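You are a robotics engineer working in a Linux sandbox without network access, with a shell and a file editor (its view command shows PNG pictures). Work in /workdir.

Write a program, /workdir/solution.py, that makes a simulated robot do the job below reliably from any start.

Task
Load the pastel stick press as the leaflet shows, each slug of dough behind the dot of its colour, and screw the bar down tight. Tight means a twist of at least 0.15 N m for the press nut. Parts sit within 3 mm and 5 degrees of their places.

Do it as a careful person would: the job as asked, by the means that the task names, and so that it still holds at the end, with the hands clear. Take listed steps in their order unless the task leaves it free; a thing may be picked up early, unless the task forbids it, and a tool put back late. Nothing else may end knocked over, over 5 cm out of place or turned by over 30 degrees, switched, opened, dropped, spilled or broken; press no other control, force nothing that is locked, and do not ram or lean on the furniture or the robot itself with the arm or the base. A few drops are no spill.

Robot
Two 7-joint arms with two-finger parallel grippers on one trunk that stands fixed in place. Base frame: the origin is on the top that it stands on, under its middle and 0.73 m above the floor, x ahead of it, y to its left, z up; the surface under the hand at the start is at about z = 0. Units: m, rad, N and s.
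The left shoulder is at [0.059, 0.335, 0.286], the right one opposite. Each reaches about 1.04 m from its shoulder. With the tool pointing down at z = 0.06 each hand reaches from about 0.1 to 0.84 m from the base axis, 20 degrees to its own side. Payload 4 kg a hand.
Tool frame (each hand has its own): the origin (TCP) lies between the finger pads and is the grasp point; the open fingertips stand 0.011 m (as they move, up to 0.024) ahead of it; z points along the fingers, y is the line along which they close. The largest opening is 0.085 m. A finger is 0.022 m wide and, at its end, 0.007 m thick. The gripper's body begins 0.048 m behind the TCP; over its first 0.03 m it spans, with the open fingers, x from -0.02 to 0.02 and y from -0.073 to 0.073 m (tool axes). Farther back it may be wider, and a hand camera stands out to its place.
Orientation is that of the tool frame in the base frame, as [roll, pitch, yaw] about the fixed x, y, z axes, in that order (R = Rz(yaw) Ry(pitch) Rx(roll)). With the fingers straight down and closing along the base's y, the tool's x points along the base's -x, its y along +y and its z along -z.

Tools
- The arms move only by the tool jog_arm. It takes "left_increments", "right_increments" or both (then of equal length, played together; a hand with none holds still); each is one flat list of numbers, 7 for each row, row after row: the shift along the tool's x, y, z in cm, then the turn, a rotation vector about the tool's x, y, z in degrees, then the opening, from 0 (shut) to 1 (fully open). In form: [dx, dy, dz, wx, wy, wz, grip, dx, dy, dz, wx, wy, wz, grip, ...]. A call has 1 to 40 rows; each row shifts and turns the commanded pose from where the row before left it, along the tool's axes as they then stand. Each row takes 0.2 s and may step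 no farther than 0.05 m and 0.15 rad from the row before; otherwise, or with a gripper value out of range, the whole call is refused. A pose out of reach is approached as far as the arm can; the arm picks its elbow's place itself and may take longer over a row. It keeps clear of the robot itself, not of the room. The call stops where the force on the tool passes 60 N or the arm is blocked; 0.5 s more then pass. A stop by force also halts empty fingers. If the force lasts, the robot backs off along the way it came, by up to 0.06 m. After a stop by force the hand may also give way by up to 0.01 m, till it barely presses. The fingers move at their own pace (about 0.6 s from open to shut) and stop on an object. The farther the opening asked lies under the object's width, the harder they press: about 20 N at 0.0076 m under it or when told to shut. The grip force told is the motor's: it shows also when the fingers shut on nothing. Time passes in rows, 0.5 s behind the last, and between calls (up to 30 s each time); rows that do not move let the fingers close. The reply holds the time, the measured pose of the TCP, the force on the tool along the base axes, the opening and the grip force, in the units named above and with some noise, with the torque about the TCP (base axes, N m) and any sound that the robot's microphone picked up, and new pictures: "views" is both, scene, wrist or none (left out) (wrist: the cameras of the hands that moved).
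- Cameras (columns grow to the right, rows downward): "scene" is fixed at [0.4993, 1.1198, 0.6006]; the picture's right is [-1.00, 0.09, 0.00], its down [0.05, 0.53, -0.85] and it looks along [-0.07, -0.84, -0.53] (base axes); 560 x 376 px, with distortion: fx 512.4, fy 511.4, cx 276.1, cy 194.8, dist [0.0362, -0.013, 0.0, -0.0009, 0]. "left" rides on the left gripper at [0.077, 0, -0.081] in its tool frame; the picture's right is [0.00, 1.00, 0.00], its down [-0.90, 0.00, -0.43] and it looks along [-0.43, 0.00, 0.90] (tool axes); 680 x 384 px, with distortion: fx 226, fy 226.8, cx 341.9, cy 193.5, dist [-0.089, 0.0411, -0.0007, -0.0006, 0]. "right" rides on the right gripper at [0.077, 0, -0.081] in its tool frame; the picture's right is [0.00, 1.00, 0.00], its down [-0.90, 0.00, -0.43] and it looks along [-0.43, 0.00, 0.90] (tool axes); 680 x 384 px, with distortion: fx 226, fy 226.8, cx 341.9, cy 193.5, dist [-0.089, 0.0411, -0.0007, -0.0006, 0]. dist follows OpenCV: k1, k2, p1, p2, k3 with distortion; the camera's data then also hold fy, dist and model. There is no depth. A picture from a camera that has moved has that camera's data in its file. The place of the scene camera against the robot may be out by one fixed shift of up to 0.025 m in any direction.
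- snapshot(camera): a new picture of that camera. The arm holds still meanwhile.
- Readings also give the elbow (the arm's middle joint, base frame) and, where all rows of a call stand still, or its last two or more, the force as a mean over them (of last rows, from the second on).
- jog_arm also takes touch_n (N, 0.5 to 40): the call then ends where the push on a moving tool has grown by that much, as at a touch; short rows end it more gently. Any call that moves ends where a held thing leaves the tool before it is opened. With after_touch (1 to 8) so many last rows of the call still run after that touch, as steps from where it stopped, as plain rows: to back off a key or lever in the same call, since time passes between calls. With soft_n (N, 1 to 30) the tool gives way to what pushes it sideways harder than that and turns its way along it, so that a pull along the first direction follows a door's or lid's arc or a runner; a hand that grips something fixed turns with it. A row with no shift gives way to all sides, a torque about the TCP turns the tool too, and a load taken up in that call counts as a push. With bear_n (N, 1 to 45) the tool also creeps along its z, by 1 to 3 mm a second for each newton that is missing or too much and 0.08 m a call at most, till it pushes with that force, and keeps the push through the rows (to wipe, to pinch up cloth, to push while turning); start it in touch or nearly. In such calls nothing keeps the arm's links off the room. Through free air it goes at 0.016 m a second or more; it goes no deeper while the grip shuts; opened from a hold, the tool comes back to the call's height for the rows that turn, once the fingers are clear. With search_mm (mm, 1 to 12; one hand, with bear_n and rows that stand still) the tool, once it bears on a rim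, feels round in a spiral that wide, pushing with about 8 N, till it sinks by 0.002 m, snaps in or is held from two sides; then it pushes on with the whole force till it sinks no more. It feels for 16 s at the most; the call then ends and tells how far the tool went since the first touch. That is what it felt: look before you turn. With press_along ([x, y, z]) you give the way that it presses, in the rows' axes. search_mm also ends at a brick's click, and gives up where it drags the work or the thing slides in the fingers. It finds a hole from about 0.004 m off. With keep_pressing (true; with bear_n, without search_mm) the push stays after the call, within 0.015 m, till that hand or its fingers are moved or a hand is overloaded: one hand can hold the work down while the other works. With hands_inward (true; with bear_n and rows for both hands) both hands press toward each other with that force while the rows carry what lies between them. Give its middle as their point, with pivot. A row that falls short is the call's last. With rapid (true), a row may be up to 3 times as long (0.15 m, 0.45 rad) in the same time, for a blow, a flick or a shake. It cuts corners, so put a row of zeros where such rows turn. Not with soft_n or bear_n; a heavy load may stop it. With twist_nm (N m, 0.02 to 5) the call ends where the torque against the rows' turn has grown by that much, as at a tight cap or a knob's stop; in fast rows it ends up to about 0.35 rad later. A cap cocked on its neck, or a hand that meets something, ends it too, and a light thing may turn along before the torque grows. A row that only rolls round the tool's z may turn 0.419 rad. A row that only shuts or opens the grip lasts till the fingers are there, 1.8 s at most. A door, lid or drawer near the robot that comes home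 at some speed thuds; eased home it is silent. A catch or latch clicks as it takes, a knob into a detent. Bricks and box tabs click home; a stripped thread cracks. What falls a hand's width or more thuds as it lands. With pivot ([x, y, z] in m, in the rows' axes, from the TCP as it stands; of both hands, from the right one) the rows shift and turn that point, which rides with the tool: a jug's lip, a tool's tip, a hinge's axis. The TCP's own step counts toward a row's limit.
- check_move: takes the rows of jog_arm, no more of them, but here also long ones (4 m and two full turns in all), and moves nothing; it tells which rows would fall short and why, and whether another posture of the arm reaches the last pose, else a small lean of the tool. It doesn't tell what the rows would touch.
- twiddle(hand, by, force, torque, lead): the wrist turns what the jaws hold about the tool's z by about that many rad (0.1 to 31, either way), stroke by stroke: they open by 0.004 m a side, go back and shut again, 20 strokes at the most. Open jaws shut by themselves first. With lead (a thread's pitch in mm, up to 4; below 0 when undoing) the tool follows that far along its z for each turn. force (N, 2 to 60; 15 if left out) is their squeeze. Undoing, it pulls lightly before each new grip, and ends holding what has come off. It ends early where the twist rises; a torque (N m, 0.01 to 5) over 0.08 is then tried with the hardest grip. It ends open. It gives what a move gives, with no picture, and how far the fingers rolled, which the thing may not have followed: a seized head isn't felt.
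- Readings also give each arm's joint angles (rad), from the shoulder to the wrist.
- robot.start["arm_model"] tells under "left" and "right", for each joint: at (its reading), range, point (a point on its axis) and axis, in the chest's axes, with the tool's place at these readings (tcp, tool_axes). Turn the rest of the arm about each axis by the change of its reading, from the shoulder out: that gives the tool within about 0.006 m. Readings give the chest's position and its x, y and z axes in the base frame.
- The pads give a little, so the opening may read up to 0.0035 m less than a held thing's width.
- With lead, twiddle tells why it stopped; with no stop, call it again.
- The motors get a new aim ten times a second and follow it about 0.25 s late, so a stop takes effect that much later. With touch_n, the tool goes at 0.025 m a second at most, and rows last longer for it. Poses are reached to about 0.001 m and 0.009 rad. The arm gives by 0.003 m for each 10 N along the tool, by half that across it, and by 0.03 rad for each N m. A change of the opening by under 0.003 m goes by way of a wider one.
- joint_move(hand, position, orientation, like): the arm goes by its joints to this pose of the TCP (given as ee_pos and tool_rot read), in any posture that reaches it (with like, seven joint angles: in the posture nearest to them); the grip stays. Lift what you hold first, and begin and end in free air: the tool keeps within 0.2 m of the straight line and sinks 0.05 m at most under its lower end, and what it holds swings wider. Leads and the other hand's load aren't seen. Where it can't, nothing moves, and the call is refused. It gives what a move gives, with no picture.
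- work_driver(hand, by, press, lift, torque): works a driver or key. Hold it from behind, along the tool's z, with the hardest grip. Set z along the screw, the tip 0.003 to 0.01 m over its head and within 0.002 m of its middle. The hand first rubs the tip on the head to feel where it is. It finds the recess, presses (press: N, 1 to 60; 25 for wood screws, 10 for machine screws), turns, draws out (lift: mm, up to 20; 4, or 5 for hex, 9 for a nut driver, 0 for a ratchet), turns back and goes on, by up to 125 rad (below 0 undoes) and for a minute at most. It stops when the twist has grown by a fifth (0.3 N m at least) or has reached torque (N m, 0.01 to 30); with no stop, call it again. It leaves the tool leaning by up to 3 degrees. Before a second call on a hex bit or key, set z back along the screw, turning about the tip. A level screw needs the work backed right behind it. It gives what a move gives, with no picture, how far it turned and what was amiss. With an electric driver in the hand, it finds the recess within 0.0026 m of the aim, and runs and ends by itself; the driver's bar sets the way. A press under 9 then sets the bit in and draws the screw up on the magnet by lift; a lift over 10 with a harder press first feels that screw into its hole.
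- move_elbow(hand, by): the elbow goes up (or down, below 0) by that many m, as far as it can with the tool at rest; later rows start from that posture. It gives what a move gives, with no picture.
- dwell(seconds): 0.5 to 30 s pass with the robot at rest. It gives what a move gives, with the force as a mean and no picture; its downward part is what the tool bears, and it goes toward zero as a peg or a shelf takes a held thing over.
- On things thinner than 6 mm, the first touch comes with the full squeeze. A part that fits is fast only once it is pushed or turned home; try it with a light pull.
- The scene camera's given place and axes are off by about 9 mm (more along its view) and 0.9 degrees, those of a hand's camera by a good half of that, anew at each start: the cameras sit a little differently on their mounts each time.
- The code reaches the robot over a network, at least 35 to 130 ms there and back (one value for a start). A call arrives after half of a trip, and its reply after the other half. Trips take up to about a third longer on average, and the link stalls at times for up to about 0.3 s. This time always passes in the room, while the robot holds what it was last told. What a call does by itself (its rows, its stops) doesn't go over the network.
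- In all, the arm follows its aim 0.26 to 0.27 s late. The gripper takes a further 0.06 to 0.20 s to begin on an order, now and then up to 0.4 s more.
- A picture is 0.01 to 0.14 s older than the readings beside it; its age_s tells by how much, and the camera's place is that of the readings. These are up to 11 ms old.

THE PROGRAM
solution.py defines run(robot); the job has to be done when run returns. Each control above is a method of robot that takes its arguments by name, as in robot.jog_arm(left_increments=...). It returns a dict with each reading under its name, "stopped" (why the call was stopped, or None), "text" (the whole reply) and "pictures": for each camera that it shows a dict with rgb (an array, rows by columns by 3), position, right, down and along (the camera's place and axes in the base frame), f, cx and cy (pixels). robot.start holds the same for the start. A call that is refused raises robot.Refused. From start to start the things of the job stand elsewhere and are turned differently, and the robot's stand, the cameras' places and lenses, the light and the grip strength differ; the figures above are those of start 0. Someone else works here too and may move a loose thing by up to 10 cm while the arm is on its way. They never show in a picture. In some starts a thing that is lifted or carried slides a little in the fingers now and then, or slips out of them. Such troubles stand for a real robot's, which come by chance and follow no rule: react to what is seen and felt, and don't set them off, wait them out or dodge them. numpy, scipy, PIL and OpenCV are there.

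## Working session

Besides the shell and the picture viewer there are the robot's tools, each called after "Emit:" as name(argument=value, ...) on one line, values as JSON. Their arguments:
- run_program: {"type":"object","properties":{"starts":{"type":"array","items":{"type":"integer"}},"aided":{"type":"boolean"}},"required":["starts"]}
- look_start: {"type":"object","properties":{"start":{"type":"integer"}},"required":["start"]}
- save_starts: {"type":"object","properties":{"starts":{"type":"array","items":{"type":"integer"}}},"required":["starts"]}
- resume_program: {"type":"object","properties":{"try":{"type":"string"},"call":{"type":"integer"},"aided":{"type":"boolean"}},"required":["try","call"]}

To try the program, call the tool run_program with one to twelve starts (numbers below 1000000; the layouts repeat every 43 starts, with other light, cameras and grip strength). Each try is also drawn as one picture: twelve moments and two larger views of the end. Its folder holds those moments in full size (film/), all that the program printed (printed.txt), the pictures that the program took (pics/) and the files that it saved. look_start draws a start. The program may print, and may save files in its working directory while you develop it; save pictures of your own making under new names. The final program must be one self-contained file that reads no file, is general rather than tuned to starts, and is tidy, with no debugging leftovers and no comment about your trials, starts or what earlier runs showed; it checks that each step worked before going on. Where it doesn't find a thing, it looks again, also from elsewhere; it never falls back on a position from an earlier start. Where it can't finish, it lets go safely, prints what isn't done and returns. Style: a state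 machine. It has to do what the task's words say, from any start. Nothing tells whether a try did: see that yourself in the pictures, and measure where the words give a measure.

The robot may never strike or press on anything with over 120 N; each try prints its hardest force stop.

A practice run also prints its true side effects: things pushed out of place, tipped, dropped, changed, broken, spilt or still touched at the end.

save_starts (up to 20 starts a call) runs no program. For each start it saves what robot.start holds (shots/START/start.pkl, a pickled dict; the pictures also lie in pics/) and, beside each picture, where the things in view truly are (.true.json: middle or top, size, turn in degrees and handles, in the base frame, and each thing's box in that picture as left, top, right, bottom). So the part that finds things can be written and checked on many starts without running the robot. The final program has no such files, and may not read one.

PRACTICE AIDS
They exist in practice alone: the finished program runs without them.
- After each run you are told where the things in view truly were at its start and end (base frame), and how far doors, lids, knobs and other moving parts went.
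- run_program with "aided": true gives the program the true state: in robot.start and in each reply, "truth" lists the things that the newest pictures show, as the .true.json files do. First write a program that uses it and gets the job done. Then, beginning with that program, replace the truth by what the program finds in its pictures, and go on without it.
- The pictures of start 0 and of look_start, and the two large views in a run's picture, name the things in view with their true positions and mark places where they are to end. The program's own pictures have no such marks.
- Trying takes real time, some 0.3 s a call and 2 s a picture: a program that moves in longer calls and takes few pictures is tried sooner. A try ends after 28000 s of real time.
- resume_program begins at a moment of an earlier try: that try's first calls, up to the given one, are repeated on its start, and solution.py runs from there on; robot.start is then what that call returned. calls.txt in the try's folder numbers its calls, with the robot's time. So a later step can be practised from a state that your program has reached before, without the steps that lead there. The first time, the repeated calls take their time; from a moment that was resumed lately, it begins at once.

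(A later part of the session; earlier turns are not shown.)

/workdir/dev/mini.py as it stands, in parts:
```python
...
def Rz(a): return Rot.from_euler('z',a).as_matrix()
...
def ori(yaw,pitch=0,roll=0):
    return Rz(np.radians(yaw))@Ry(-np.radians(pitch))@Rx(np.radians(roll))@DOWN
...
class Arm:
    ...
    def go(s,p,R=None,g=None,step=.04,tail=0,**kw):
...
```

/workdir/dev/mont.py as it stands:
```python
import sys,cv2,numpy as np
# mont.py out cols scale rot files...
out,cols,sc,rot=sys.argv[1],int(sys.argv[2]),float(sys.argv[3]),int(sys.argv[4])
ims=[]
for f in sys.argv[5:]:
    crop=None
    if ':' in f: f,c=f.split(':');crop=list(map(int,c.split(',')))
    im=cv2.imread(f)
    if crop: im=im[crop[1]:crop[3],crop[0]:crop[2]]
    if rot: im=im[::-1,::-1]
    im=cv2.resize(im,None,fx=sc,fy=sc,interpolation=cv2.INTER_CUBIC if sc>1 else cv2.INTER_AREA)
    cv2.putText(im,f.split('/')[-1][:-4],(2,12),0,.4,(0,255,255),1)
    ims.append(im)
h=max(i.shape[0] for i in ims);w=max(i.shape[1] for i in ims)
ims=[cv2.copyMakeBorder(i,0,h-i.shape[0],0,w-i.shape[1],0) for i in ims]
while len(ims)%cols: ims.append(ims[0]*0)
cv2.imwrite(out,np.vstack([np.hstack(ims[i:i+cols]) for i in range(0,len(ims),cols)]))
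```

```bash
cd /workdir
cat > tmp/ba.py <<'E'
import pickle,numpy as np,cv2
from scipy.spatial.transform import Rotation as Rot
from scipy.optimize import least_squares
from scipy.ndimage import map_coordinates
L=pickle.load(open('runs/005_start0/log.pkl','rb'))
pics=[l['pictures']['left'] for l in L]
def proj(p,X,c=np.zeros(12)):
    R=np.array([p['right'],p['down'],p['along']]).T
    R=Rot.from_matrix(R).as_matrix()
    pos=p['position']+R@c[:3];R=R@Rot.from_rotvec(c[3:6]).as_matrix()
    Y=(X-pos)@R;x=Y[...,0]/Y[...,2];y=Y[...,1]/Y[...,2];r=x*x+y*y
    k1,k2,p1,p2,k3=p['dist'];d=1+(k1+c[9])*r+(k2+c[10])*r*r
    return np.stack([(x*d+2*p1*x*y+p2*(r+2*x*x))*(p['f']+c[6])+p['cx']+c[7],(y*d+p1*(r+2*y*y)+2*p2*x*y)*(p['fy']+c[6]+c[11])+p['cy']+c[8]],-1)
def world(b,X):
    return X@Rot.from_euler('z',b[2]).as_matrix().T+[b[0],b[1],0]
def samp(im,uv): return np.stack([map_coordinates(im[...,k],[uv[...,1],uv[...,0]],order=1) for k in range(3)],-1)
if __name__=='__main__':
    for l,p in zip(L,pics):
        R=Rot.from_euler('xyz',l['left_tool_rot']).as_matrix()
        print((R.T@(p['position']-l['left_ee_pos'])).round(4),(R.T@p['along']).round(4),(R.T@p['right']).round(4),p['age_s'])
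    a=np.linspace(0,2*np.pi,24,endpoint=False);ring=np.stack([np.cos(a),np.sin(a),0*a],-1)
    def model(g,dr=0):
        return np.array([[(i-2)*g[0],g[1],g[2]] for i in range(5)])[:,None]+ring*(g[3]+dr)
    x=np.r_[np.zeros(12),.422,.372,np.radians(-136),.034,-.03,.012,.0075]
    for it in range(6):
        obs=[]
        w=[9,5,3,3,3,3][it]
        for p in pics:
            im=p['rgb'].astype(float)
            uv=proj(p,world(x[12:15],model(x[15:])),x[:12]);n=proj(p,world(x[12:15],model(x[15:],1e-4)),x[:12])-uv
            t=np.roll(uv,1,1)-np.roll(uv,-1,1);n=t[...,::-1]*[1,-1];n/=np.linalg.norm(n,axis=-1,keepdims=True)
            s=np.arange(-w,w+.01,.25)
            P=samp(im,uv[...,None,:]+n[...,None,:]*s[:,None])
            G=np.linalg.norm(P[...,6:,:]-P[...,:-6,:],axis=-1);s=s[3:-3]
            W=np.clip(G-.6*G.max(-1,keepdims=True),0,None)*(abs(s-s[G.argmax(-1)][...,None])<2)
            d=(W*s).sum(-1)/(W.sum(-1)+1e-9)
            obs.append((uv+n*d[...,None],n))
        free=np.r_[0:6,12:19] if it<5 else np.arange(19)
        def res(y):
            z=x.copy();z[free]=y
            return np.concatenate([((proj(p,world(z[12:15],model(z[15:])),z[:12])-o)*n).sum(-1).ravel() for p,(o,n) in zip(pics,obs)])
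        r=least_squares(res,x[free],loss='cauchy',f_scale=.3 if it else 2,x_scale='jac');x[free]=r.x
        np.set_printoptions(suppress=True,linewidth=200)
        print(it,np.median(abs(r.fun)),(x[:6]*1e3).round(2),x[6:12].round(3),x[12:].round(5))
        if it>=4:
            print('  sd',(np.sqrt(np.diag(np.linalg.inv(r.jac.T@r.jac)))*.15*1e3).round(2)); print(np.median(abs(r.fun.reshape(len(pics),-1)),1).round(2))
        if it==4: np.save('tmp/x.npy',x)
E
python3 tmp/ba.py
```

```text
[ 0.0767  0.0006 -0.0813] [-4.326e-01 -2.000e-04  9.015e-01] [-1.e-04  1.e+00  1.e-04] 0.113
[ 0.0767  0.0004 -0.081 ] [-4.323e-01 -4.000e-04  9.018e-01] [6.e-04 1.e+00 7.e-04] 0.107
[ 0.0767  0.0004 -0.0811] [-4.320e-01 -6.000e-04  9.018e-01] [3.e-04 1.e+00 8.e-04] 0.114
[ 0.077   0.0005 -0.0813] [-4.314e-01  1.000e-04  9.022e-01] [-1.7000e-03  1.0001e+00 -9.0000e-04] 0.111
[ 0.0777  0.0003 -0.0814] [-0.4308  0.0013  0.9025] [ 1.0e-04  1.0e+00 -1.4e-03] 0.096
[ 0.0775 -0.0002 -0.0814] [-4.284e-01  9.000e-04  9.036e-01] [ 4.e-04  1.e+00 -8.e-04] 0.105
[ 0.077  -0.0004 -0.0813] [-4.289e-01  3.000e-04  9.034e-01] [-2.e-04  1.e+00 -4.e-04] 0.101
[ 0.0771 -0.0006 -0.0814] [-0.4293  0.001   0.9032] [-2.0e-04  1.0e+00 -1.2e-03] 0.117
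[ 0.0772 -0.0002 -0.081 ] [-4.285e-01 -8.000e-04  9.035e-01] [-1.2e-03  1.0e+00  3.0e-04] 0.1
[ 0.077  -0.0002 -0.0814] [-4.279e-01 -1.000e-04  9.038e-01] [3.e-04 1.e+00 2.e-04] 0.118
[ 0.0774  0.0003 -0.0811] [-4.296e-01  6.000e-04  9.031e-01] [-2.e-04  1.e+00 -8.e-04] 0.118
[ 0.0767  0.0002 -0.0813] [-4.318e-01  2.000e-04  9.020e-01] [-1.1e-03  1.0e+00 -7.0e-04] 0.099
[ 0.0768  0.0008 -0.0814] [-0.4321 -0.      0.9018] [-1.7e-03  1.0e+00 -7.0e-04] 0.103
[ 0.0765  0.0002 -0.0814] [-4.316e-01  4.000e-04  9.021e-01] [-0.e+00  1.e+00 -5.e-04] 0.12
[ 0.0768  0.0002 -0.0812] [-4.316e-01 -2.000e-04  9.021e-01] [5.e-04 1.e+00 5.e-04] 0.101
[ 0.0766  0.0004 -0.0813] [-4.309e-01  2.000e-04  9.025e-01] [-7.e-04  1.e+00 -6.e-04] 0.105
0 1.1625851406021983 [  0.34   0.26 -10.7   -5.04   0.01 -10.3 ] [0. 0. 0. 0. 0. 0.] [ 0.3219   0.47662 -2.37712  0.03911  0.11043  0.01672  0.00838]
1 0.22334396422952768 [-0.07  1.08 -0.03 -2.64  1.44 -2.47] [0. 0. 0. 0. 0. 0.] [ 0.33952  0.45855 -2.37779  0.03801  0.08761  0.01646  0.00847]
2 0.1945459519032709 [-0.04  1.08  0.39 -2.56  1.26 -3.79] [0. 0. 0. 0. 0. 0.] [ 0.58006  0.20828 -2.37536  0.03794 -0.25942  0.01645  0.00851]
3 0.19234333616162141 [-0.04  1.09  0.39 -2.52  1.28 -3.8 ] [0. 0. 0. 0. 0. 0.] [ 0.77666  0.00406 -2.37528  0.03794 -0.54289  0.01645  0.00851]
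4 0.19257895915613069 [-0.04  1.09  0.39 -2.52  1.28 -3.8 ] [0. 0. 0. 0. 0. 0.] [ 0.81989 -0.04086 -2.37529  0.03794 -0.60524  0.01645  0.00851]
  sd [0.03 0.02 0.09 0.09 0.14 0.76  nan  nan 0.83 0.02  nan  nan 0.01]
[0.17 0.15 0.19 0.19 0.28 0.2  0.19 0.24 0.22 0.17 0.28 0.23 0.14 0.2  0.18 0.12]
5 0.1803150623046053 [ 0.01  1.1   0.02  2.92 -6.68  1.4 ] [-5.115 -1.812 -1.235  0.003 -0.006  0.344] [ 0.87856 -0.1076  -2.38128  0.0388  -0.69472  0.01687  0.0087 ]
  sd [  0.04    nan   0.17   1.32   0.67   0.83 452.04 146.91 315.03   4.72   9.81 101.68    nan    nan   0.92   0.08    nan   0.02   0.02]
[0.19 0.13 0.16 0.21 0.29 0.18 0.18 0.25 0.22 0.15 0.26 0.22 0.15 0.15 0.16 0.11]/workdir/tmp/ba.py:46: RuntimeWarning: invalid value encountered in sqrt
  print('  sd',(np.sqrt(np.diag(np.linalg.inv(r.jac.T@r.jac)))*.15*1e3).round(2)); print(np.median(abs(r.fun.reshape(len(pics),-1)),1).round(2))
```

```bash
cd /workdir; ls runs/005_start0/pics/*left.png | tr '\n' ' '; P=runs/005_start0/pics; F=($(ls $P/*left.png)); python3 dev/mont.py tmp/a.png 1 2.6 0 ${F[14]}:0,60,680,260 ${F[15]}:0,100,680,340 ${F[10]}:0,100,680,300
```

```text
runs/005_start0/pics/000_left.png runs/005_start0/pics/056_left.png runs/005_start0/pics/057_left.png runs/005_start0/pics/058_left.png runs/005_start0/pics/060_left.png runs/005_start0/pics/061_left.png runs/005_start0/pics/062_left.png runs/005_start0/pics/064_left.png runs/005_start0/pics/065_left.png runs/005_start0/pics/066_left.png runs/005_start0/pics/068_left.png runs/005_start0/pics/069_left.png runs/005_start0/pics/071_left.png runs/005_start0/pics/072_left.png runs/005_start0/pics/074_left.png runs/005_start0/pics/075_left.png runs/005_start0/pics/076_left.png 
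```

View /workdir/tmp/a.png

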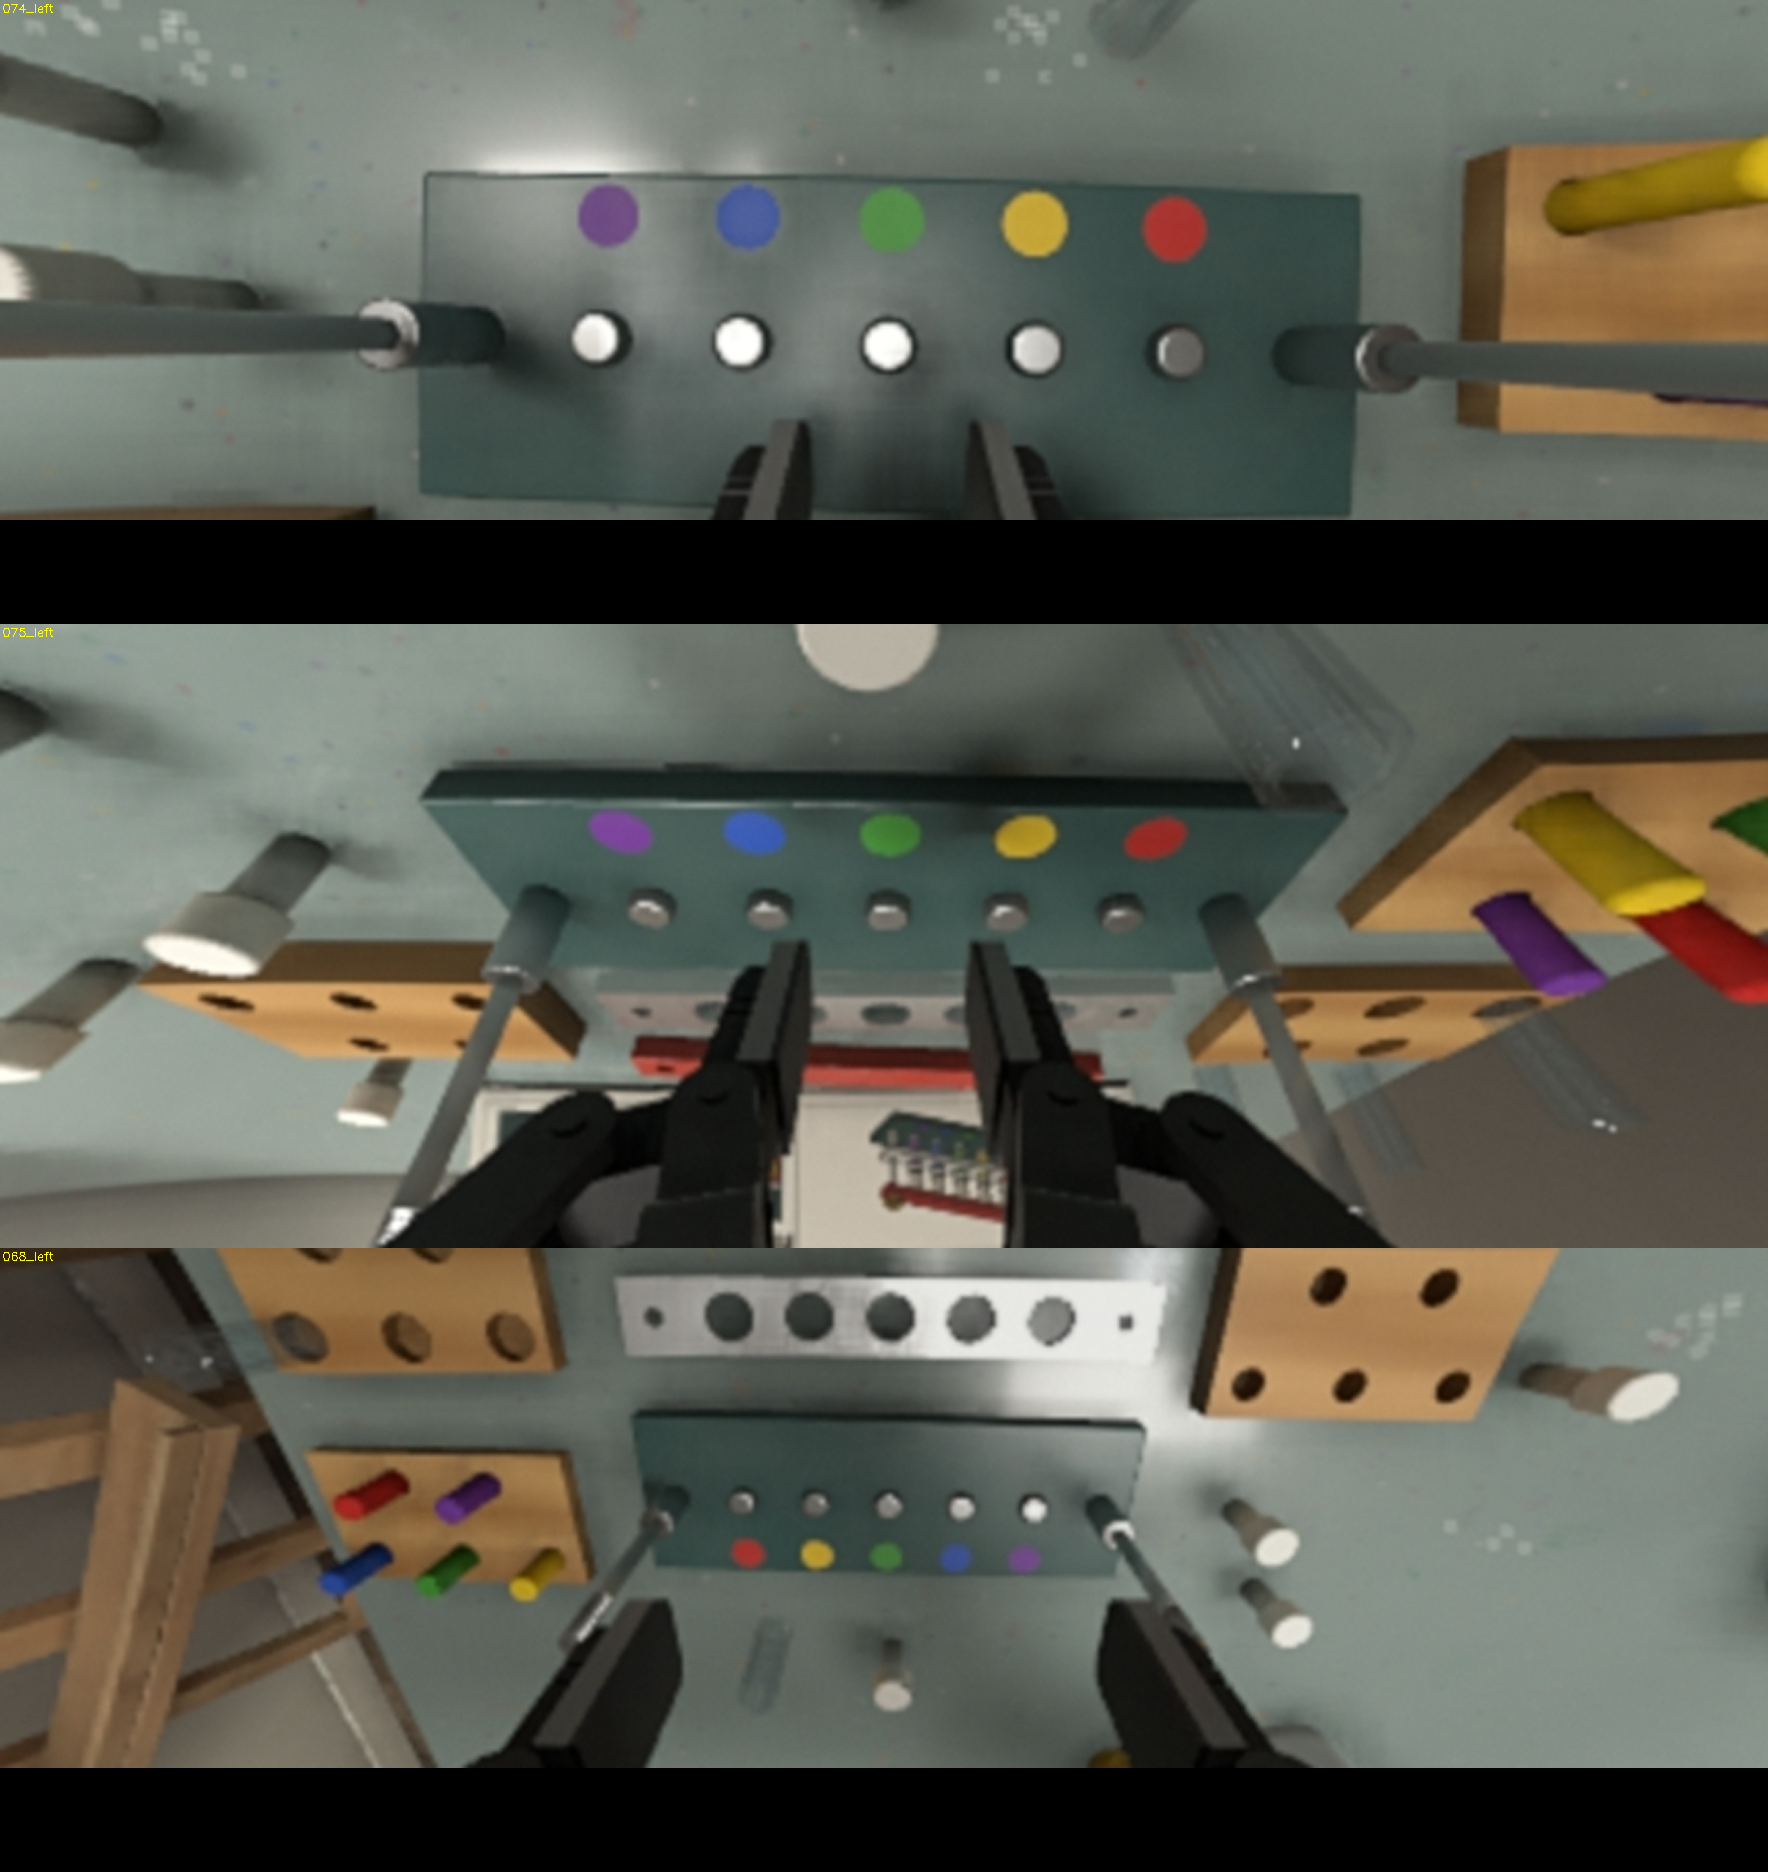

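```bash
cd /workdir; cat > dev/measure.py <<'E'
import pickle,numpy as np,cv2,sys
from scipy.spatial.transform import Rotation as Rot
from scipy.optimize import least_squares
from scipy.ndimage import map_coordinates
np.set_printoptions(suppress=True,linewidth=200)
CK=['c0','c1','c2','c3','c4','c5']
def load(f,fromtool=False):
    out=[]
    for l in pickle.load(open(f,'rb')):
        p=dict(l['pictures']['left']);p['R']=Rot.from_matrix(np.array([p['right'],p['down'],p['along']]).T).as_matrix();p['im']=p['rgb'].astype(float)
        if fromtool:
            R=Rot.from_euler('xyz',l['left_tool_rot']).as_matrix();p['position']=l['left_ee_pos']+R@[.077,0,-.0812]
            s=.43;c=np.sqrt(1-s*s);p['R']=R@np.array([[0,1,0],[-c,0,-s],[-s,0,c]]).T
        out.append(p)
    return out
def pose(p,q): return p['position']*1e3+p['R']@[q['c0'],q['c1'],q['c2']],p['R']@Rot.from_rotvec(np.array([q['c3'],q['c4'],q['c5']])*1e-3).as_matrix()
def proj(p,X,q):
    pos,R=pose(p,q)
    Y=(X-pos)@R;x=Y[...,0]/Y[...,2];y=Y[...,1]/Y[...,2];r=x*x+y*y
    k1,k2,p1,p2,k3=p['dist'];d=1+(k1+q.get('k1',0)*1e-3)*r+(k2+q.get('k2',0)*1e-3)*r*r
    return np.stack([(x*d+2*p1*x*y+p2*(r+2*x*x))*(p['f']+q.get('f',0))+p['cx']+q.get('cx',0),(y*d+p1*(r+2*y*y)+2*p2*x*y)*(p['fy']+q.get('f',0)+q.get('fy',0))+p['cy']+q.get('cy',0)],-1)
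def samp(im,uv): return np.stack([map_coordinates(im[...,k],[uv[...,1],uv[...,0]],order=1) for k in range(3)],-1)
def circ(c,r,n=24):
    a=np.linspace(0,2*np.pi,n,endpoint=False)
    return np.array(c)+r*np.stack([np.cos(a),np.sin(a),0*a],-1),np.stack([-np.sin(a),np.cos(a),0*a],-1)
def arc(c,r,eye,far=False,n=12):
    a=np.arctan2(eye[1]-c[1],eye[0]-c[0])+np.linspace(-1.2,1.2,n)+far*np.pi
    return np.array(c)+r*np.stack([np.cos(a),np.sin(a),0*a],-1),np.stack([-np.sin(a),np.cos(a),0*a],-1)
def line(a,b,n=20):
    a=np.array(a,float);b=np.array(b,float);t=(np.arange(n)[:,None]+.5)/n
    return a+(b-a)*t,np.tile((b-a)/np.linalg.norm(b-a),(n,1))
def rect(l,w,z): 
    c=[(l/2,w/2,z),(-l/2,w/2,z),(-l/2,-w/2,z),(l/2,-w/2,z)]
    return [line(c[i],c[(i+1)%4],40 if i%2==0 else 15) for i in range(4)]
def sil(c,r,z0,z1,eye,n=12):
    d=eye[:2]-c[:2];D=np.linalg.norm(d);a=np.arctan2(d[1],d[0]);b=np.arccos(min(1,r/D))
    return [line([c[0]+r*np.cos(a+s*b),c[1]+r*np.sin(a+s*b),z0],[c[0]+r*np.cos(a+s*b),c[1]+r*np.sin(a+s*b),z1],n) for s in(-1,1)]
def pts(model,p,q):
    R=Rot.from_euler('z',q.get('yaw',0),degrees=True).as_matrix();o=np.array([q['x'],q['y'],0])
    m=model(q,(pose(p,q)[0]-o)@R)
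    return np.vstack([a for a,b in m])@R.T+o,np.vstack([b for a,b in m])@R.T
def fit(model,pics,q,free,ws=(6,4,3,2.5,2.5),thr=10):
    q=dict(q)
    for w in ws:
        obs=[]
        for p in pics:
            X,T=pts(model,p,q);uv=proj(p,X,q);t=proj(p,X+T*.1,q)-uv;n=t[:,::-1]*[1,-1];n/=np.linalg.norm(n,axis=-1,keepdims=True)
            s=np.arange(-w,w+.01,.25);P=samp(p['im'],uv[:,None]+n[:,None]*s[:,None])
            G=np.linalg.norm(P[:,6:]-P[:,:-6],axis=-1);s=s[3:-3];k=G.argmax(-1)
            W=np.clip(G-.7*G.max(-1,keepdims=True),0,None)*(abs(s-s[k][:,None])<1.5)
            ok=(k>0)&(k<len(s)-1)&(G.max(-1)>thr)&(P.max(-1).min(-1)>24)
            obs.append((uv+n*((W*s).sum(-1)/(W.sum(-1)+1e-9))[:,None],n,ok))
        def res(y):
            z={**q,**dict(zip(free,y))}
            return np.concatenate([((proj(p,pts(model,p,z)[0],z)-o)*n).sum(-1)[ok] for p,(o,n,ok) in zip(pics,obs)])
        r=least_squares(res,[q.get(k,0) for k in free],loss='cauchy',f_scale=w/8,x_scale='jac',max_nfev=12);q.update(zip(free,r.x))
    print('med',np.median(abs(r.fun)).round(3),len(r.fun),{k:round(float(q[k]),2) for k in free})
    return q
def draw(model,p,q,sc=3):
    im=cv2.resize(p['rgb'][...,::-1],None,fx=sc,fy=sc,interpolation=cv2.INTER_CUBIC)
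    uv=proj(p,pts(model,p,q)[0],q)
    for u in uv: cv2.circle(im,tuple(np.round((u+.5)*sc-.5).astype(int).clip(-9999,9999).tolist()),1,(255,0,255),-1)
    return im,uv
def base(q,eye):
    m=[circ([(i-2)*q['pitch'],-q['dy'],q['h']+q['dz']],q['dr']) for i in range(5)]
    m+=[circ([(i-2)*q['pitch'],0,q['sh']],q['sr']) for i in range(5)]
    m+=[arc([(i-2)*q['pitch'],0,q['h']],q['sR'],eye) for i in range(5)]
    m+=rect(q['L'],q['W'],q['h']-.3)
    for s in(-1,1):
        c=np.array([s*q['px'],0,q['ch']])
        m+=[circ(c,q['cr'])]+sil(c,q['pr'],50,100,eye)+sil(c,q['tr'],108,130,eye)+[arc([c[0],0,q['top']],q['tr']-.8,eye,True,6)]
    return m
if __name__=='__main__':
    q0=dict(c0=0,c1=1.1,c2=.4,c3=-2.5,c4=1.3,c5=-3.8,x=422,y=372,yaw=-136,pitch=38,dy=34,h=16,dz=0.2,dr=8.5,sh=22,sr=6.3,sR=8,L=260,W=90,px=114,ch=44,cr=8,pr=4,tr=4,top=134)
    g=['x','y','yaw','pitch','dy','h','dr','sh','sr','sR','L','W','px','ch','cr','pr','tr','top']
    for ft in(1,0):
        pics=load('runs/005_start0/log.pkl',ft)
        q=fit(base,pics,q0,CK+g)
        q=fit(base,pics,q,CK+g+['f','fy','cx','cy','k1','k2'],ws=(2.5,2.5))
    pickle.dump(q,open('tmp/q.pkl','wb'))
    cv2.imwrite('tmp/a.png',np.vstack([draw(base,pics[i],q)[0][350:1000,300:1750] for i in(0,14)]))
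E
time python3 dev/measure.py
```

```text
med 0.282 7930 {'c0': -0.1, 'c1': 1.13, 'c2': 0.24, 'c3': -2.94, 'c4': 1.09, 'c5': -3.23, 'x': 422.22, 'y': 371.6, 'yaw': -136.08, 'pitch': 37.96, 'dy': 32.9, 'h': 16.23, 'dr': 8.49, 'sh': 21.28, 'sr': 5.91, 'sR': 4.31, 'L': 258.29, 'W': 89.0, 'px': 112.0, 'ch': 45.73, 'cr': 7.89, 'pr': 3.63, 'tr': 3.83, 'top': 134.24}
med 0.278 7922 {'c0': 0.02, 'c1': 1.07, 'c2': 0.06, 'c3': 0.21, 'c4': -3.02, 'c5': -1.27, 'x': 422.23, 'y': 371.59, 'yaw': -136.21, 'pitch': 38.21, 'dy': 33.14, 'h': 16.39, 'dr': 8.55, 'sh': 21.46, 'sr': 5.95, 'sR': 4.34, 'L': 260.19, 'W': 89.65, 'px': 112.5, 'ch': 46.25, 'cr': 7.91, 'pr': 3.65, 'tr': 3.84, 'top': 134.87, 'f': -1.41, 'fy': 0.0, 'cx': -0.9, 'cy': -0.79, 'k1': -0.78, 'k2': -0.55}
med 0.282 7908 {'c0': -0.08, 'c1': 1.05, 'c2': 0.31, 'c3': -2.53, 'c4': 1.12, 'c5': -5.82, 'x': 422.9, 'y': 371.48, 'yaw': -135.95, 'pitch': 37.96, 'dy': 32.85, 'h': 16.2, 'dr': 8.51, 'sh': 21.22, 'sr': 5.93, 'sR': 4.28, 'L': 258.36, 'W': 88.96, 'px': 111.91, 'ch': 45.78, 'cr': 7.87, 'pr': 3.62, 'tr': 3.83, 'top': 134.37}
med 0.275 7906 {'c0': -0.05, 'c1': 1.02, 'c2': 0.4, 'c3': -0.16, 'c4': -3.23, 'c5': -2.9, 'x': 422.88, 'y': 371.47, 'yaw': -136.14, 'pitch': 38.14, 'dy': 33.01, 'h': 16.26, 'dr': 8.55, 'sh': 21.28, 'sr': 5.96, 'sR': 4.31, 'L': 259.6, 'W': 89.42, 'px': 112.35, 'ch': 46.01, 'cr': 7.93, 'pr': 3.64, 'tr': 3.84, 'top': 134.53, 'f': -1.11, 'fy': -0.06, 'cx': -1.04, 'cy': -0.56, 'k1': -2.03, 'k2': 1.26}
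real	0m54.651s
user	1m2.519s
sys	0m0.551s
```

```bash
cd /workdir; cat > tmp/m2.py <<'E'
import sys;sys.path.insert(0,'dev')
from measure import *
q=dict(c0=-.1,c1=1.13,c2=.24,c3=-2.94,c4=1.09,c5=-3.23)
A=load('runs/005_start0/log.pkl',1);B=load('runs/004_start0/log.pkl',1)
def plate(q,eye):
    return [circ([(i-2)*38,0,q['h']],q['r']) for i in range(5)]+[circ([s*q['px'],0,q['h']],q['r2'],12) for s in(-1,1)]+rect(q['L'],q['W'],q['h'])
def bar(q,eye): return plate(q,eye)[5:]
P=[B[7],A[6],A[7],A[8],A[9],A[5],A[4]]
qp=fit(plate,P,dict(q,x=487,y=300,yaw=-136,h=8,r=12,r2=5,px=112,L=252,W=38),['x','y','yaw'],ws=(12,8,5,4))
qp=fit(plate,P,qp,['x','y','yaw','h','r','r2','px','L','W'],ws=(4,3,2.5,2))
qb=fit(bar,P,dict(q,x=533,y=243,yaw=-141,h=12,r=12,r2=5,px=112,L=252,W=26),['x','y','yaw'],ws=(12,8,5,4))
qb=fit(bar,P,qb,['x','y','yaw','h','r2','px','L','W'],ws=(4,3,2.5,2))
def ram(q,eye):
    c=np.zeros(3)
    return [circ([0,0,q['h']],q['rt'])]+sil(c,q['R'],q['hz']+2,q['h']-2,eye)+sil(c,q['r'],3,15,eye)+[arc([0,0,q['hz']],q['R'],eye),arc([0,0,q['z0']],q['r'],eye)]
qr=fit(ram,[A[14],A[2],A[12],A[13],A[15],B[6],B[11],A[7]],dict(q,x=275,y=240,h=44,R=11,rt=10.5,r=7.5,hz=26,z0=0),['x','y','h','R','r','hz','rt','z0'])
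def slug(q,eye):
    c=np.zeros(3)
    return [circ([0,0,q['h']],q['rt'])]+sil(c,q['R'],16,40,eye)+[arc([0,0,q['z0']],q['R'],eye)]
qs=fit(slug,[A[14],A[2],A[12],A[13],A[15],B[6],B[11],A[7],A[3],A[4]],dict(q,x=531,y=535,h=44,R=7.5,rt=7,z0=12),['x','y','h','R','rt','z0'])
def tube(q,eye):
    c=np.zeros(3)
    return [arc([0,0,q['h']],q['R'],eye,True)]+sil(c,q['R'],2,58,eye)+[arc([0,0,0],q['R'],eye)]
qt=fit(tube,[A[12],A[13],A[15],B[6],B[11],A[7],A[3],A[6],A[8]],dict(q,x=404,y=488,h=60,R=11.5),['x','y','h','R'],thr=3,ws=(3,2.5,2.5))
def nut(q,eye):
    return [circ([0,0,q['h']],q['R']),circ([0,0,q['h']],q['r']),arc([0,0,0],q['R'],eye)]
qn=fit(nut,[B[5],B[11],A[0],A[3],A[4],A[10]],dict(q,x=190,y=338,h=10,R=14,r=4),['x','y'],ws=(12,8,5))
qn=fit(nut,[B[5],B[11],A[0],A[3],A[4],A[10]],qn,['x','y','h','R','r'],ws=(4,3,2.5))
def crop(m,p,q,w=440,h=330):
    im,uv=draw(m,p,q,3 if w>500 else 4);c=((uv.min(0)+uv.max(0))/2*(3 if w>500 else 4))
    return cv2.getRectSubPix(im,(w,h),tuple(map(float,c)))
cv2.imwrite('tmp/a.png',np.vstack([np.hstack([crop(plate,B[7],qp,960,200),crop(bar,B[7],qb,800,200)]),np.hstack([crop(ram,A[14],qr),crop(slug,A[14],qs),crop(tube,B[6],qt),crop(nut,B[11],qn)])]))
E
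time python3 tmp/m2.py
```

```text
med 0.689 1659 {'x': 487.77, 'y': 305.06, 'yaw': -135.26}
med 0.211 1702 {'x': 487.59, 'y': 305.29, 'yaw': -135.2, 'h': 9.99, 'r': 11.36, 'r2': 4.26, 'px': 111.83, 'L': 255.94, 'W': 36.26}
med 0.392 587 {'x': 531.63, 'y': 247.88, 'yaw': -140.28}
med 0.216 642 {'x': 532.75, 'y': 249.83, 'yaw': -140.31, 'h': 13.91, 'r2': 4.55, 'px': 111.62, 'L': 254.51, 'W': 25.72}
med 0.292 627 {'x': 275.49, 'y': 239.86, 'h': 43.75, 'R': 10.69, 'r': 7.37, 'hz': 28.44, 'rt': 10.72, 'z0': 1.18}
med 0.393 503 {'x': 530.26, 'y': 535.55, 'h': 42.77, 'R': 7.35, 'rt': 7.27, 'z0': 11.59}
med 0.296 289 {'x': 404.14, 'y': 488.44, 'h': 59.09, 'R': 11.0}
med 0.889 293 {'x': 192.95, 'y': 335.47}
med 0.257 306 {'x': 195.7, 'y': 337.86, 'h': 14.16, 'R': 13.94, 'r': 4.61}
real	0m7.425s
user	0m7.907s
sys	0m0.340s
```

View /workdir/tmp/a.png

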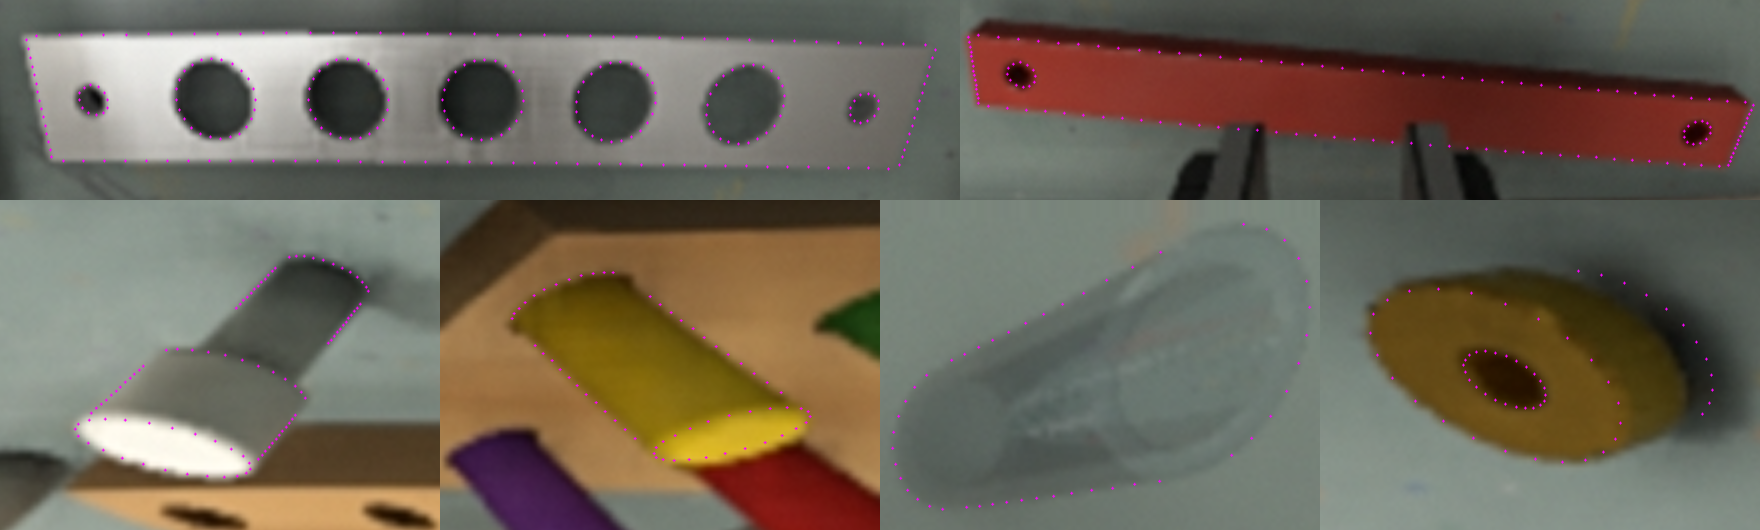

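```bash
cd /workdir
cat dev/mini.py > solution.py; cat >> solution.py <<'E'
def run(robot):
    a=Arm(robot,'left');b=Arm(robot,'right')
    b.go([.3,-.1,.38]);b.go([.3,-.33,.38])
    a.go([.33,.55,.1],ori(-45),tail=3)
    for ax in range(3):
        P('axis',ax)
        for i in range(12): a.go(a.cp+np.eye(3)[ax]*.0002,tail=1);P('   #',(a.p*1e3).round(1),a.last['left_tool_rot'])
    for i in range(10): a.go(a.cp,ori(-45+.1*i),tail=1);P('   #',(a.p*1e3).round(1),a.last['left_tool_rot'])
    for i in range(10): a.go(a.cp,ori(-44.1,.1*i),tail=1);P('   #',(a.p*1e3).round(1),a.last['left_tool_rot'])
    for g in (1,.8,.6,.45,.3,.15,0):
        a.go([.33,.55,.03],ori(-45),g=g,tail=3)
        a.go([.33,.55,.0],step=.001,touch_n=3);P('   # touch',g,a.last['left_finger_gap'],a.p,a.last['left_force'],a.last['stopped'])
        a.go(a.cp,tail=2);P('   #   ',a.p,a.last['left_mean force']);a.cp=a.p
    P(a.last['text'])
E
```

```text
(no output)
```

Emit:
run_program(starts=[0])

```text
start 0: the program ran to its end; ended at 101 s after 80 calls; force stops 0; side effects: none; picture: runs/006_start0/film.png
truly, at the start (base frame, m): press base middle [0.422, 0.372, 0.067], turned -136.0 degrees; mould tube middle [0.685, 0.513, 0.034], turned -135.0 degrees; pastel dough slug middle [0.619, 0.556, 0.024], turned -136.0 degrees; rammer middle [0.338, 0.074, 0.022], turned -54.0 degrees; mould tube middle [0.404, 0.488, 0.03], turned 78.0 degrees; pastel dough slug middle [0.531, 0.535, 0.024], turned -136.0 degrees; rammer middle [0.275, 0.24, 0.022], turned 114.0 degrees; mould tube middle [0.409, 0.621, 0.03], turned -60.0 degrees; pastel dough slug middle [0.568, 0.571, 0.024], turned -136.0 degrees; rammer middle [0.219, 0.26, 0.022], turned -26.0 degrees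; mould tube middle [0.697, 0.375, 0.03], turned -26.0 degrees; pastel dough slug middle [0.606, 0.607, 0.024], turned -136.0 degrees; rammer middle [0.232, 0.086, 0.022], turned 25.0 degrees; mould tube middle [0.767, 0.438, 0.03], turned 122.0 degrees; pastel dough slug middle [0.582, 0.52, 0.024], turned -136.0 degrees; rammer middle [0.343, 0.446, 0.022], turned -26.0 degrees
truly, at the end (base frame, m): press base middle [0.422, 0.372, 0.067], turned -136.0 degrees; mould tube middle [0.685, 0.513, 0.034], turned -135.0 degrees; pastel dough slug middle [0.619, 0.556, 0.024], turned -136.0 degrees; rammer middle [0.338, 0.074, 0.022], turned -54.0 degrees; mould tube middle [0.404, 0.488, 0.03], turned 78.0 degrees; pastel dough slug middle [0.531, 0.535, 0.024], turned -136.0 degrees; rammer middle [0.275, 0.24, 0.022], turned 114.0 degrees; mould tube middle [0.409, 0.621, 0.03], turned -60.0 degrees; pastel dough slug middle [0.568, 0.571, 0.024], turned -136.0 degrees; rammer middle [0.219, 0.26, 0.022], turned -26.0 degrees; mould tube middle [0.697, 0.375, 0.03], turned -26.0 degrees; pastel dough slug middle [0.606, 0.607, 0.024], turned -136.0 degrees; rammer middle [0.232, 0.086, 0.022], turned 25.0 degrees; mould tube middle [0.767, 0.438, 0.03], turned 122.0 degrees; pastel dough slug middle [0.582, 0.52, 0.024], turned -136.0 degrees; rammer middle [0.343, 0.446, 0.022], turned -26.0 degrees
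```

```bash
cd /workdir; grep '#\|axis' $(ls -d runs/* | tail -1)/log.txt
```

```text
axis 0
   # [329.2 549.1  99.2] [3.136, 0.002, 2.358]
   # [329.5 550.2  98.9] [3.138, 0.002, 2.358]
   # [330.4 550.   98.8] [3.138, 0.002, 2.358]
   # [330.4 550.   98.8] [3.136, 0.002, 2.358]
   # [330.4 550.   98.8] [3.136, 0.002, 2.358]
   # [330.4 550.   98.8] [3.136, 0.002, 2.358]
   # [331.4 550.  100.1] [3.136, 0.002, 2.358]
   # [330.6 549.9 100. ] [3.136, 0.002, 2.358]
   # [331.3 550.  100. ] [3.136, 0.002, 2.358]
   # [331.2 550.  100. ] [3.136, 0.002, 2.358]
   # [331.2 550.  100. ] [3.136, 0.002, 2.358]
   # [331.2 550.  100. ] [3.136, 0.002, 2.358]
axis 1
   # [331.7 551.  100. ] [3.138, 0.002, 2.358]
   # [331.7 551.  100.1] [3.136, 0.002, 2.358]
   # [331.7 551.  100.1] [3.136, 0.002, 2.358]
   # [331.6 550.9  98.9] [3.138, 0.002, 2.358]
   # [331.7 550.9  99. ] [3.136, 0.002, 2.358]
   # [331.6 550.9  98.9] [3.136, 0.002, 2.358]
   # [331.6 552.  100. ] [3.136, 0.002, 2.358]
   # [331.6 551.9  99.9] [3.136, 0.002, 2.358]
   # [331.6 551.9  99.9] [3.136, 0.002, 2.358]
   # [331.6 551.9  99.9] [3.136, 0.002, 2.358]
   # [331.6 551.9  99.9] [3.136, 0.002, 2.358]
   # [331.6 551.9  99.9] [3.136, 0.002, 2.358]
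axis 2
   # [331.6 551.9  99.9] [3.136, 0.002, 2.358]
   # [331.6 551.9  99.9] [3.136, 0.002, 2.358]
   # [331.6 551.9  99.9] [3.136, 0.002, 2.358]
   # [331.6 551.9  99.9] [3.136, 0.002, 2.358]
   # [331.6 551.9  99.9] [3.136, 0.002, 2.358]
   # [331.5 552.1 101. ] [3.136, 0.002, 2.358]
   # [331.4 552.1 100.9] [3.138, 0.002, 2.358]
   # [331.6 552.  101.8] [3.136, 0.002, 2.358]
   # [331.5 551.9 101.7] [3.138, 0.002, 2.358]
   # [331.5 552.  101.7] [3.138, 0.002, 2.358]
   # [331.5 552.  101.7] [3.136, 0.002, 2.358]
   # [331.4 552.  102.9] [3.136, 0.002, 2.358]
   # [331.3 551.9 102.8] [3.138, 0.002, 2.358]
   # [331.3 551.9 102.8] [3.136, 0.002, 2.358]
   # [331.3 551.9 102.8] [3.138, 0.002, 2.358]
   # [331.3 551.9 102.8] [3.138, 0.002, 2.358]
   # [331.3 551.9 102.8] [3.138, 0.002, 2.367]
   # [331.3 551.9 102.8] [3.138, 0.002, 2.367]
   # [331.3 551.9 102.8] [3.138, 0.002, 2.367]
   # [332.8 551.8 101.8] [3.138, 0.002, 2.367]
   # [332.7 551.8 101.8] [3.138, 0.002, 2.367]
   # [332.7 551.8 101.8] [3.138, 0.002, 2.375]
   # [332.7 551.8 101.8] [3.138, 0.002, 2.375]
   # [332.7 551.8 101.8] [3.138, 0.002, 2.375]
   # [332.7 551.8 101.8] [3.138, 0.002, 2.375]
   # [332.5 551.5 102.2] [-3.14, 0.007, 2.375]
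   # [332.4 551.5 102.2] [-3.14, 0.007, 2.375]
   # [332.4 551.5 102.2] [-3.14, 0.007, 2.375]
   # [332.4 551.5 102.2] [-3.14, 0.007, 2.375]
   # [331.1 551.6 102. ] [3.138, 0.014, 2.375]
   # [331.3 551.7 102.1] [3.138, 0.014, 2.375]
   # [331.3 551.7 102.1] [3.138, 0.014, 2.375]
   # touch 1 0.0854 [0.329  0.5491 0.0109] [0.0, 0.7, 0.6] stopped in row 22 (left hand): the force on the tool changed by as much as was asked; the commanded pose now lies on the row's line, as far along as the tool got
   #    [0.329  0.5491 0.0109] [-0.11, -0.04, 0.53]
   # touch 0.8 0.0683 [0.3297 0.5507 0.0169] [0.4, 0.8, 0.1] stopped in row 16 (left hand): the force on the tool changed by as much as was asked; the commanded pose now lies on the row's line, as far along as the tool got
   #    [0.3297 0.5508 0.0168] [-0.26, 0.22, 0.1]
   # touch 0.6 0.0516 [0.3307 0.5502 0.0207] [-0.5, 0.4, 1.2] stopped in row 12 (left hand): the force on the tool changed by as much as was asked; the commanded pose now lies on the row's line, as far along as the tool got
   #    [0.3308 0.5502 0.0207] [-0.16, -0.13, 0.45]
   # touch 0.45 0.0382 [0.3299 0.5493 0.0227] [-0.4, 0.5, 0.0] stopped in row 10 (left hand): the force on the tool changed by as much as was asked; the commanded pose now lies on the row's line, as far along as the tool got
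   #    [0.33   0.5492 0.0227] [-0.03, -0.09, -0.03]
   # touch 0.3 0.0257 [0.3296 0.5506 0.0241] [0.3, -0.4, 0.0] stopped in row 8 (left hand): the force on the tool changed by as much as was asked; the commanded pose now lies on the row's line, as far along as the tool got
   #    [0.3296 0.5507 0.0241] [0.11, -0.18, -0.05]
   # touch 0.15 0.0125 [0.3305 0.5502 0.0243] [1.0, 0.6, 0.3] stopped in row 8 (left hand): the force on the tool changed by as much as was asked; the commanded pose now lies on the row's line, as far along as the tool got
   #    [0.3304 0.55   0.0243] [0.01, 0.12, 0.31]
   # touch 0 0.0 [0.3301 0.5494 0.0239] [-0.4, 0.0, 1.5] stopped in row 8 (left hand): the force on the tool changed by as much as was asked; the commanded pose now lies on the row's line, as far along as the tool got
   #    [0.3301 0.5494 0.0239] [-0.35, -0.26, 0.16]
```

```bash
cd /workdir
cat >> dev/mini.py <<'E'
    def fine(s,p,tol=.00055):
        p=np.array(p,float)
        s.go(p,tail=1)
        for i in range(4):
            e=(p-s.p)*[1,1,0]
            if abs(e).max()<tol: break
            s.go(s.cp+e*.6,tail=1)
    def down(s,z,n=4,step=.002,**kw):
        s.go([s.cp[0],s.cp[1],z],step=step,touch_n=n,**kw)
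        if s.last['stopped']: s.cp=np.r_[s.cp[:2],s.p[2]]
        return s.p[2]
    def up(s,z): s.go([s.cp[0],s.cp[1],z],step=.02)
    def grip(s,mm): s.go(s.cp,g=min(1,mm/85.4),tail=2);P('  # gap',s.last[s.h+'_finger_gap'],s.last[s.h+'_finger_force'])
    def near(s,name):
        t=min([t for t in s.last['truth'] if name in t['name']],key=lambda t:np.linalg.norm(t['centre']-s.p));return t['centre'],t['tilt']
E
cat dev/mini.py > solution.py; cat >> solution.py <<'E'
def run(robot):
    a=Arm(robot,'left');b=Arm(robot,'right')
    b.go([.3,-.1,.38]);b.go([.3,-.33,.38])
    B=np.array([.4222,.3716]);u=Rz(np.radians(-136.08))[:2,0];v=np.array([-u[1],u[0]]);Y=-136.08
    def job(name,xy,zg,w,k,zmouth,zseat,off,yaw=Y):
        P('#',name,k,'off',off)
        a.go([*xy,.22],ori(yaw),g=.5);a.fine([*xy,zg+.04]);a.fine([*xy,zg]);a.grip(w-8);dx=a.R.T@(np.r_[xy,zg]-a.p)
        a.up(.22);t=B+u*.038*(k-2)
        a.go([*t,.22],ori(Y));t=t-(a.R[:,0]*dx[0])[:2]
        o=(off[0]*u+off[1]*v)*1e-3
        a.fine([*(t+o),zmouth+.003]);a.go(a.cp,views='wrist');e=a.p[:2]-t;z=a.down(zseat-.003);f=a.p[:2]-t
        P('  # err',np.round([e@u*1e3,e@v*1e3,f@u*1e3,f@v*1e3],1),'above seat',round((z-zseat)*1e3,1),a.last['left_force'],a.near(name))
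        if z>zseat+.0015:
            a.up(zmouth+.003);a.fine([*t,zmouth+.003]);e=a.p[:2]-t;z=a.down(zseat-.003,8)
            P('  # retry',np.round([e@u*1e3,e@v*1e3],1),'above seat',round((z-zseat)*1e3,1),a.last['left_force'])
        a.grip(w+10);P('  # ',a.near(name),a.near('base'),[l for l in a.last['text'].split('\n') if 'sound' in l or 'heard' in l]);a.up(.22)
    for (xy,zg,yaw),k,off in zip([((.4041,.4884),.06,-90),((.409,.621),.06,Y),((.685,.513),.064,Y),((.697,.375),.06,-45),((.767,.438),.06,-45)],range(5),[(0,0),(1,0),(0,1.5),(2,0),(0,3)]):
        job('tube',xy,zg,23,k,.081,.076,off,yaw)
    c=np.array([.4876,.3053])
    a.go([*c,.2],ori(-135.2),g=.55);a.fine([*c,.05]);a.fine([*c,.0245]);a.go(a.cp,views='both');a.grip(25);dx=a.R.T@(np.r_[c,.0245]-a.p);a.up(.18)
    a.go([*B,.18],ori(Y));t=B-(a.R[:,0]*dx[0])[:2];a.fine([*t,.134+.0245+.003]);a.go(a.cp,views='both');P('# plate',a.p[:2]-t,a.last['left_tool_rot'])
    for z in (.12,.067):
        z=a.down(z,6);P('# plate bottom at',z-.0245,a.last['left_force'],a.last['left_ft_torque'])
    a.grip(50);a.go(a.cp,views='both');a.up(.2);a.go(a.cp,views='both')
    pickle.dump(a.log,open('log.pkl','wb'))
E
```

```text
(no output)
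```

Emit:
run_program(starts=[0], aided=true)

```text
start 0: the simulator could not run this start; take another
```

```bash
cd /workdir; R=$(ls -d runs/* | tail -1); grep '#' $R/log.txt; ls $R/pics/*.png | tr '\n' ' '
```

```text
# tube 0 off (0, 0)
  # gap 0.0218 15.7
  # err [-0.3 -0.5 -0.6  0.2] above seat 0.2 [-0.2, 0.0, 0.4] ([0.478, 0.425, 0.046], 0)
  # gap 0.0332 0.1
  #  ([0.477, 0.425, 0.046], 0) ([0.422, 0.372, 0.067], 0) []
# tube 1 off (1, 0)
  # gap 0.022 15.5
  # err [ 1.1  0.1  0.2 -0.1] above seat 0.0 [0.1, -0.5, 1.4] ([0.45, 0.398, 0.046], 0)
  # gap 0.0333 0.0
  #  ([0.449, 0.398, 0.046], 0) ([0.422, 0.372, 0.067], 0) []
# tube 2 off (0, 1.5)
  # gap 0.0224 19.8
  # err [ 0.   1.1 -0.2  0.9] above seat 0.5 [-0.5, -0.5, -0.6] ([0.423, 0.371, 0.046], 0)
  # gap 0.0329 0.1
  #  ([0.423, 0.371, 0.046], 0) ([0.422, 0.372, 0.067], 0) []
# tube 3 off (2, 0)
  # gap 0.0211 12.2
runs/007_start0/pics/000_left.png runs/007_start0/pics/000_right.png runs/007_start0/pics/000_scene.png runs/007_start0/pics/017_left.png runs/007_start0/pics/035_left.png runs/007_start0/pics/061_left.png 
```

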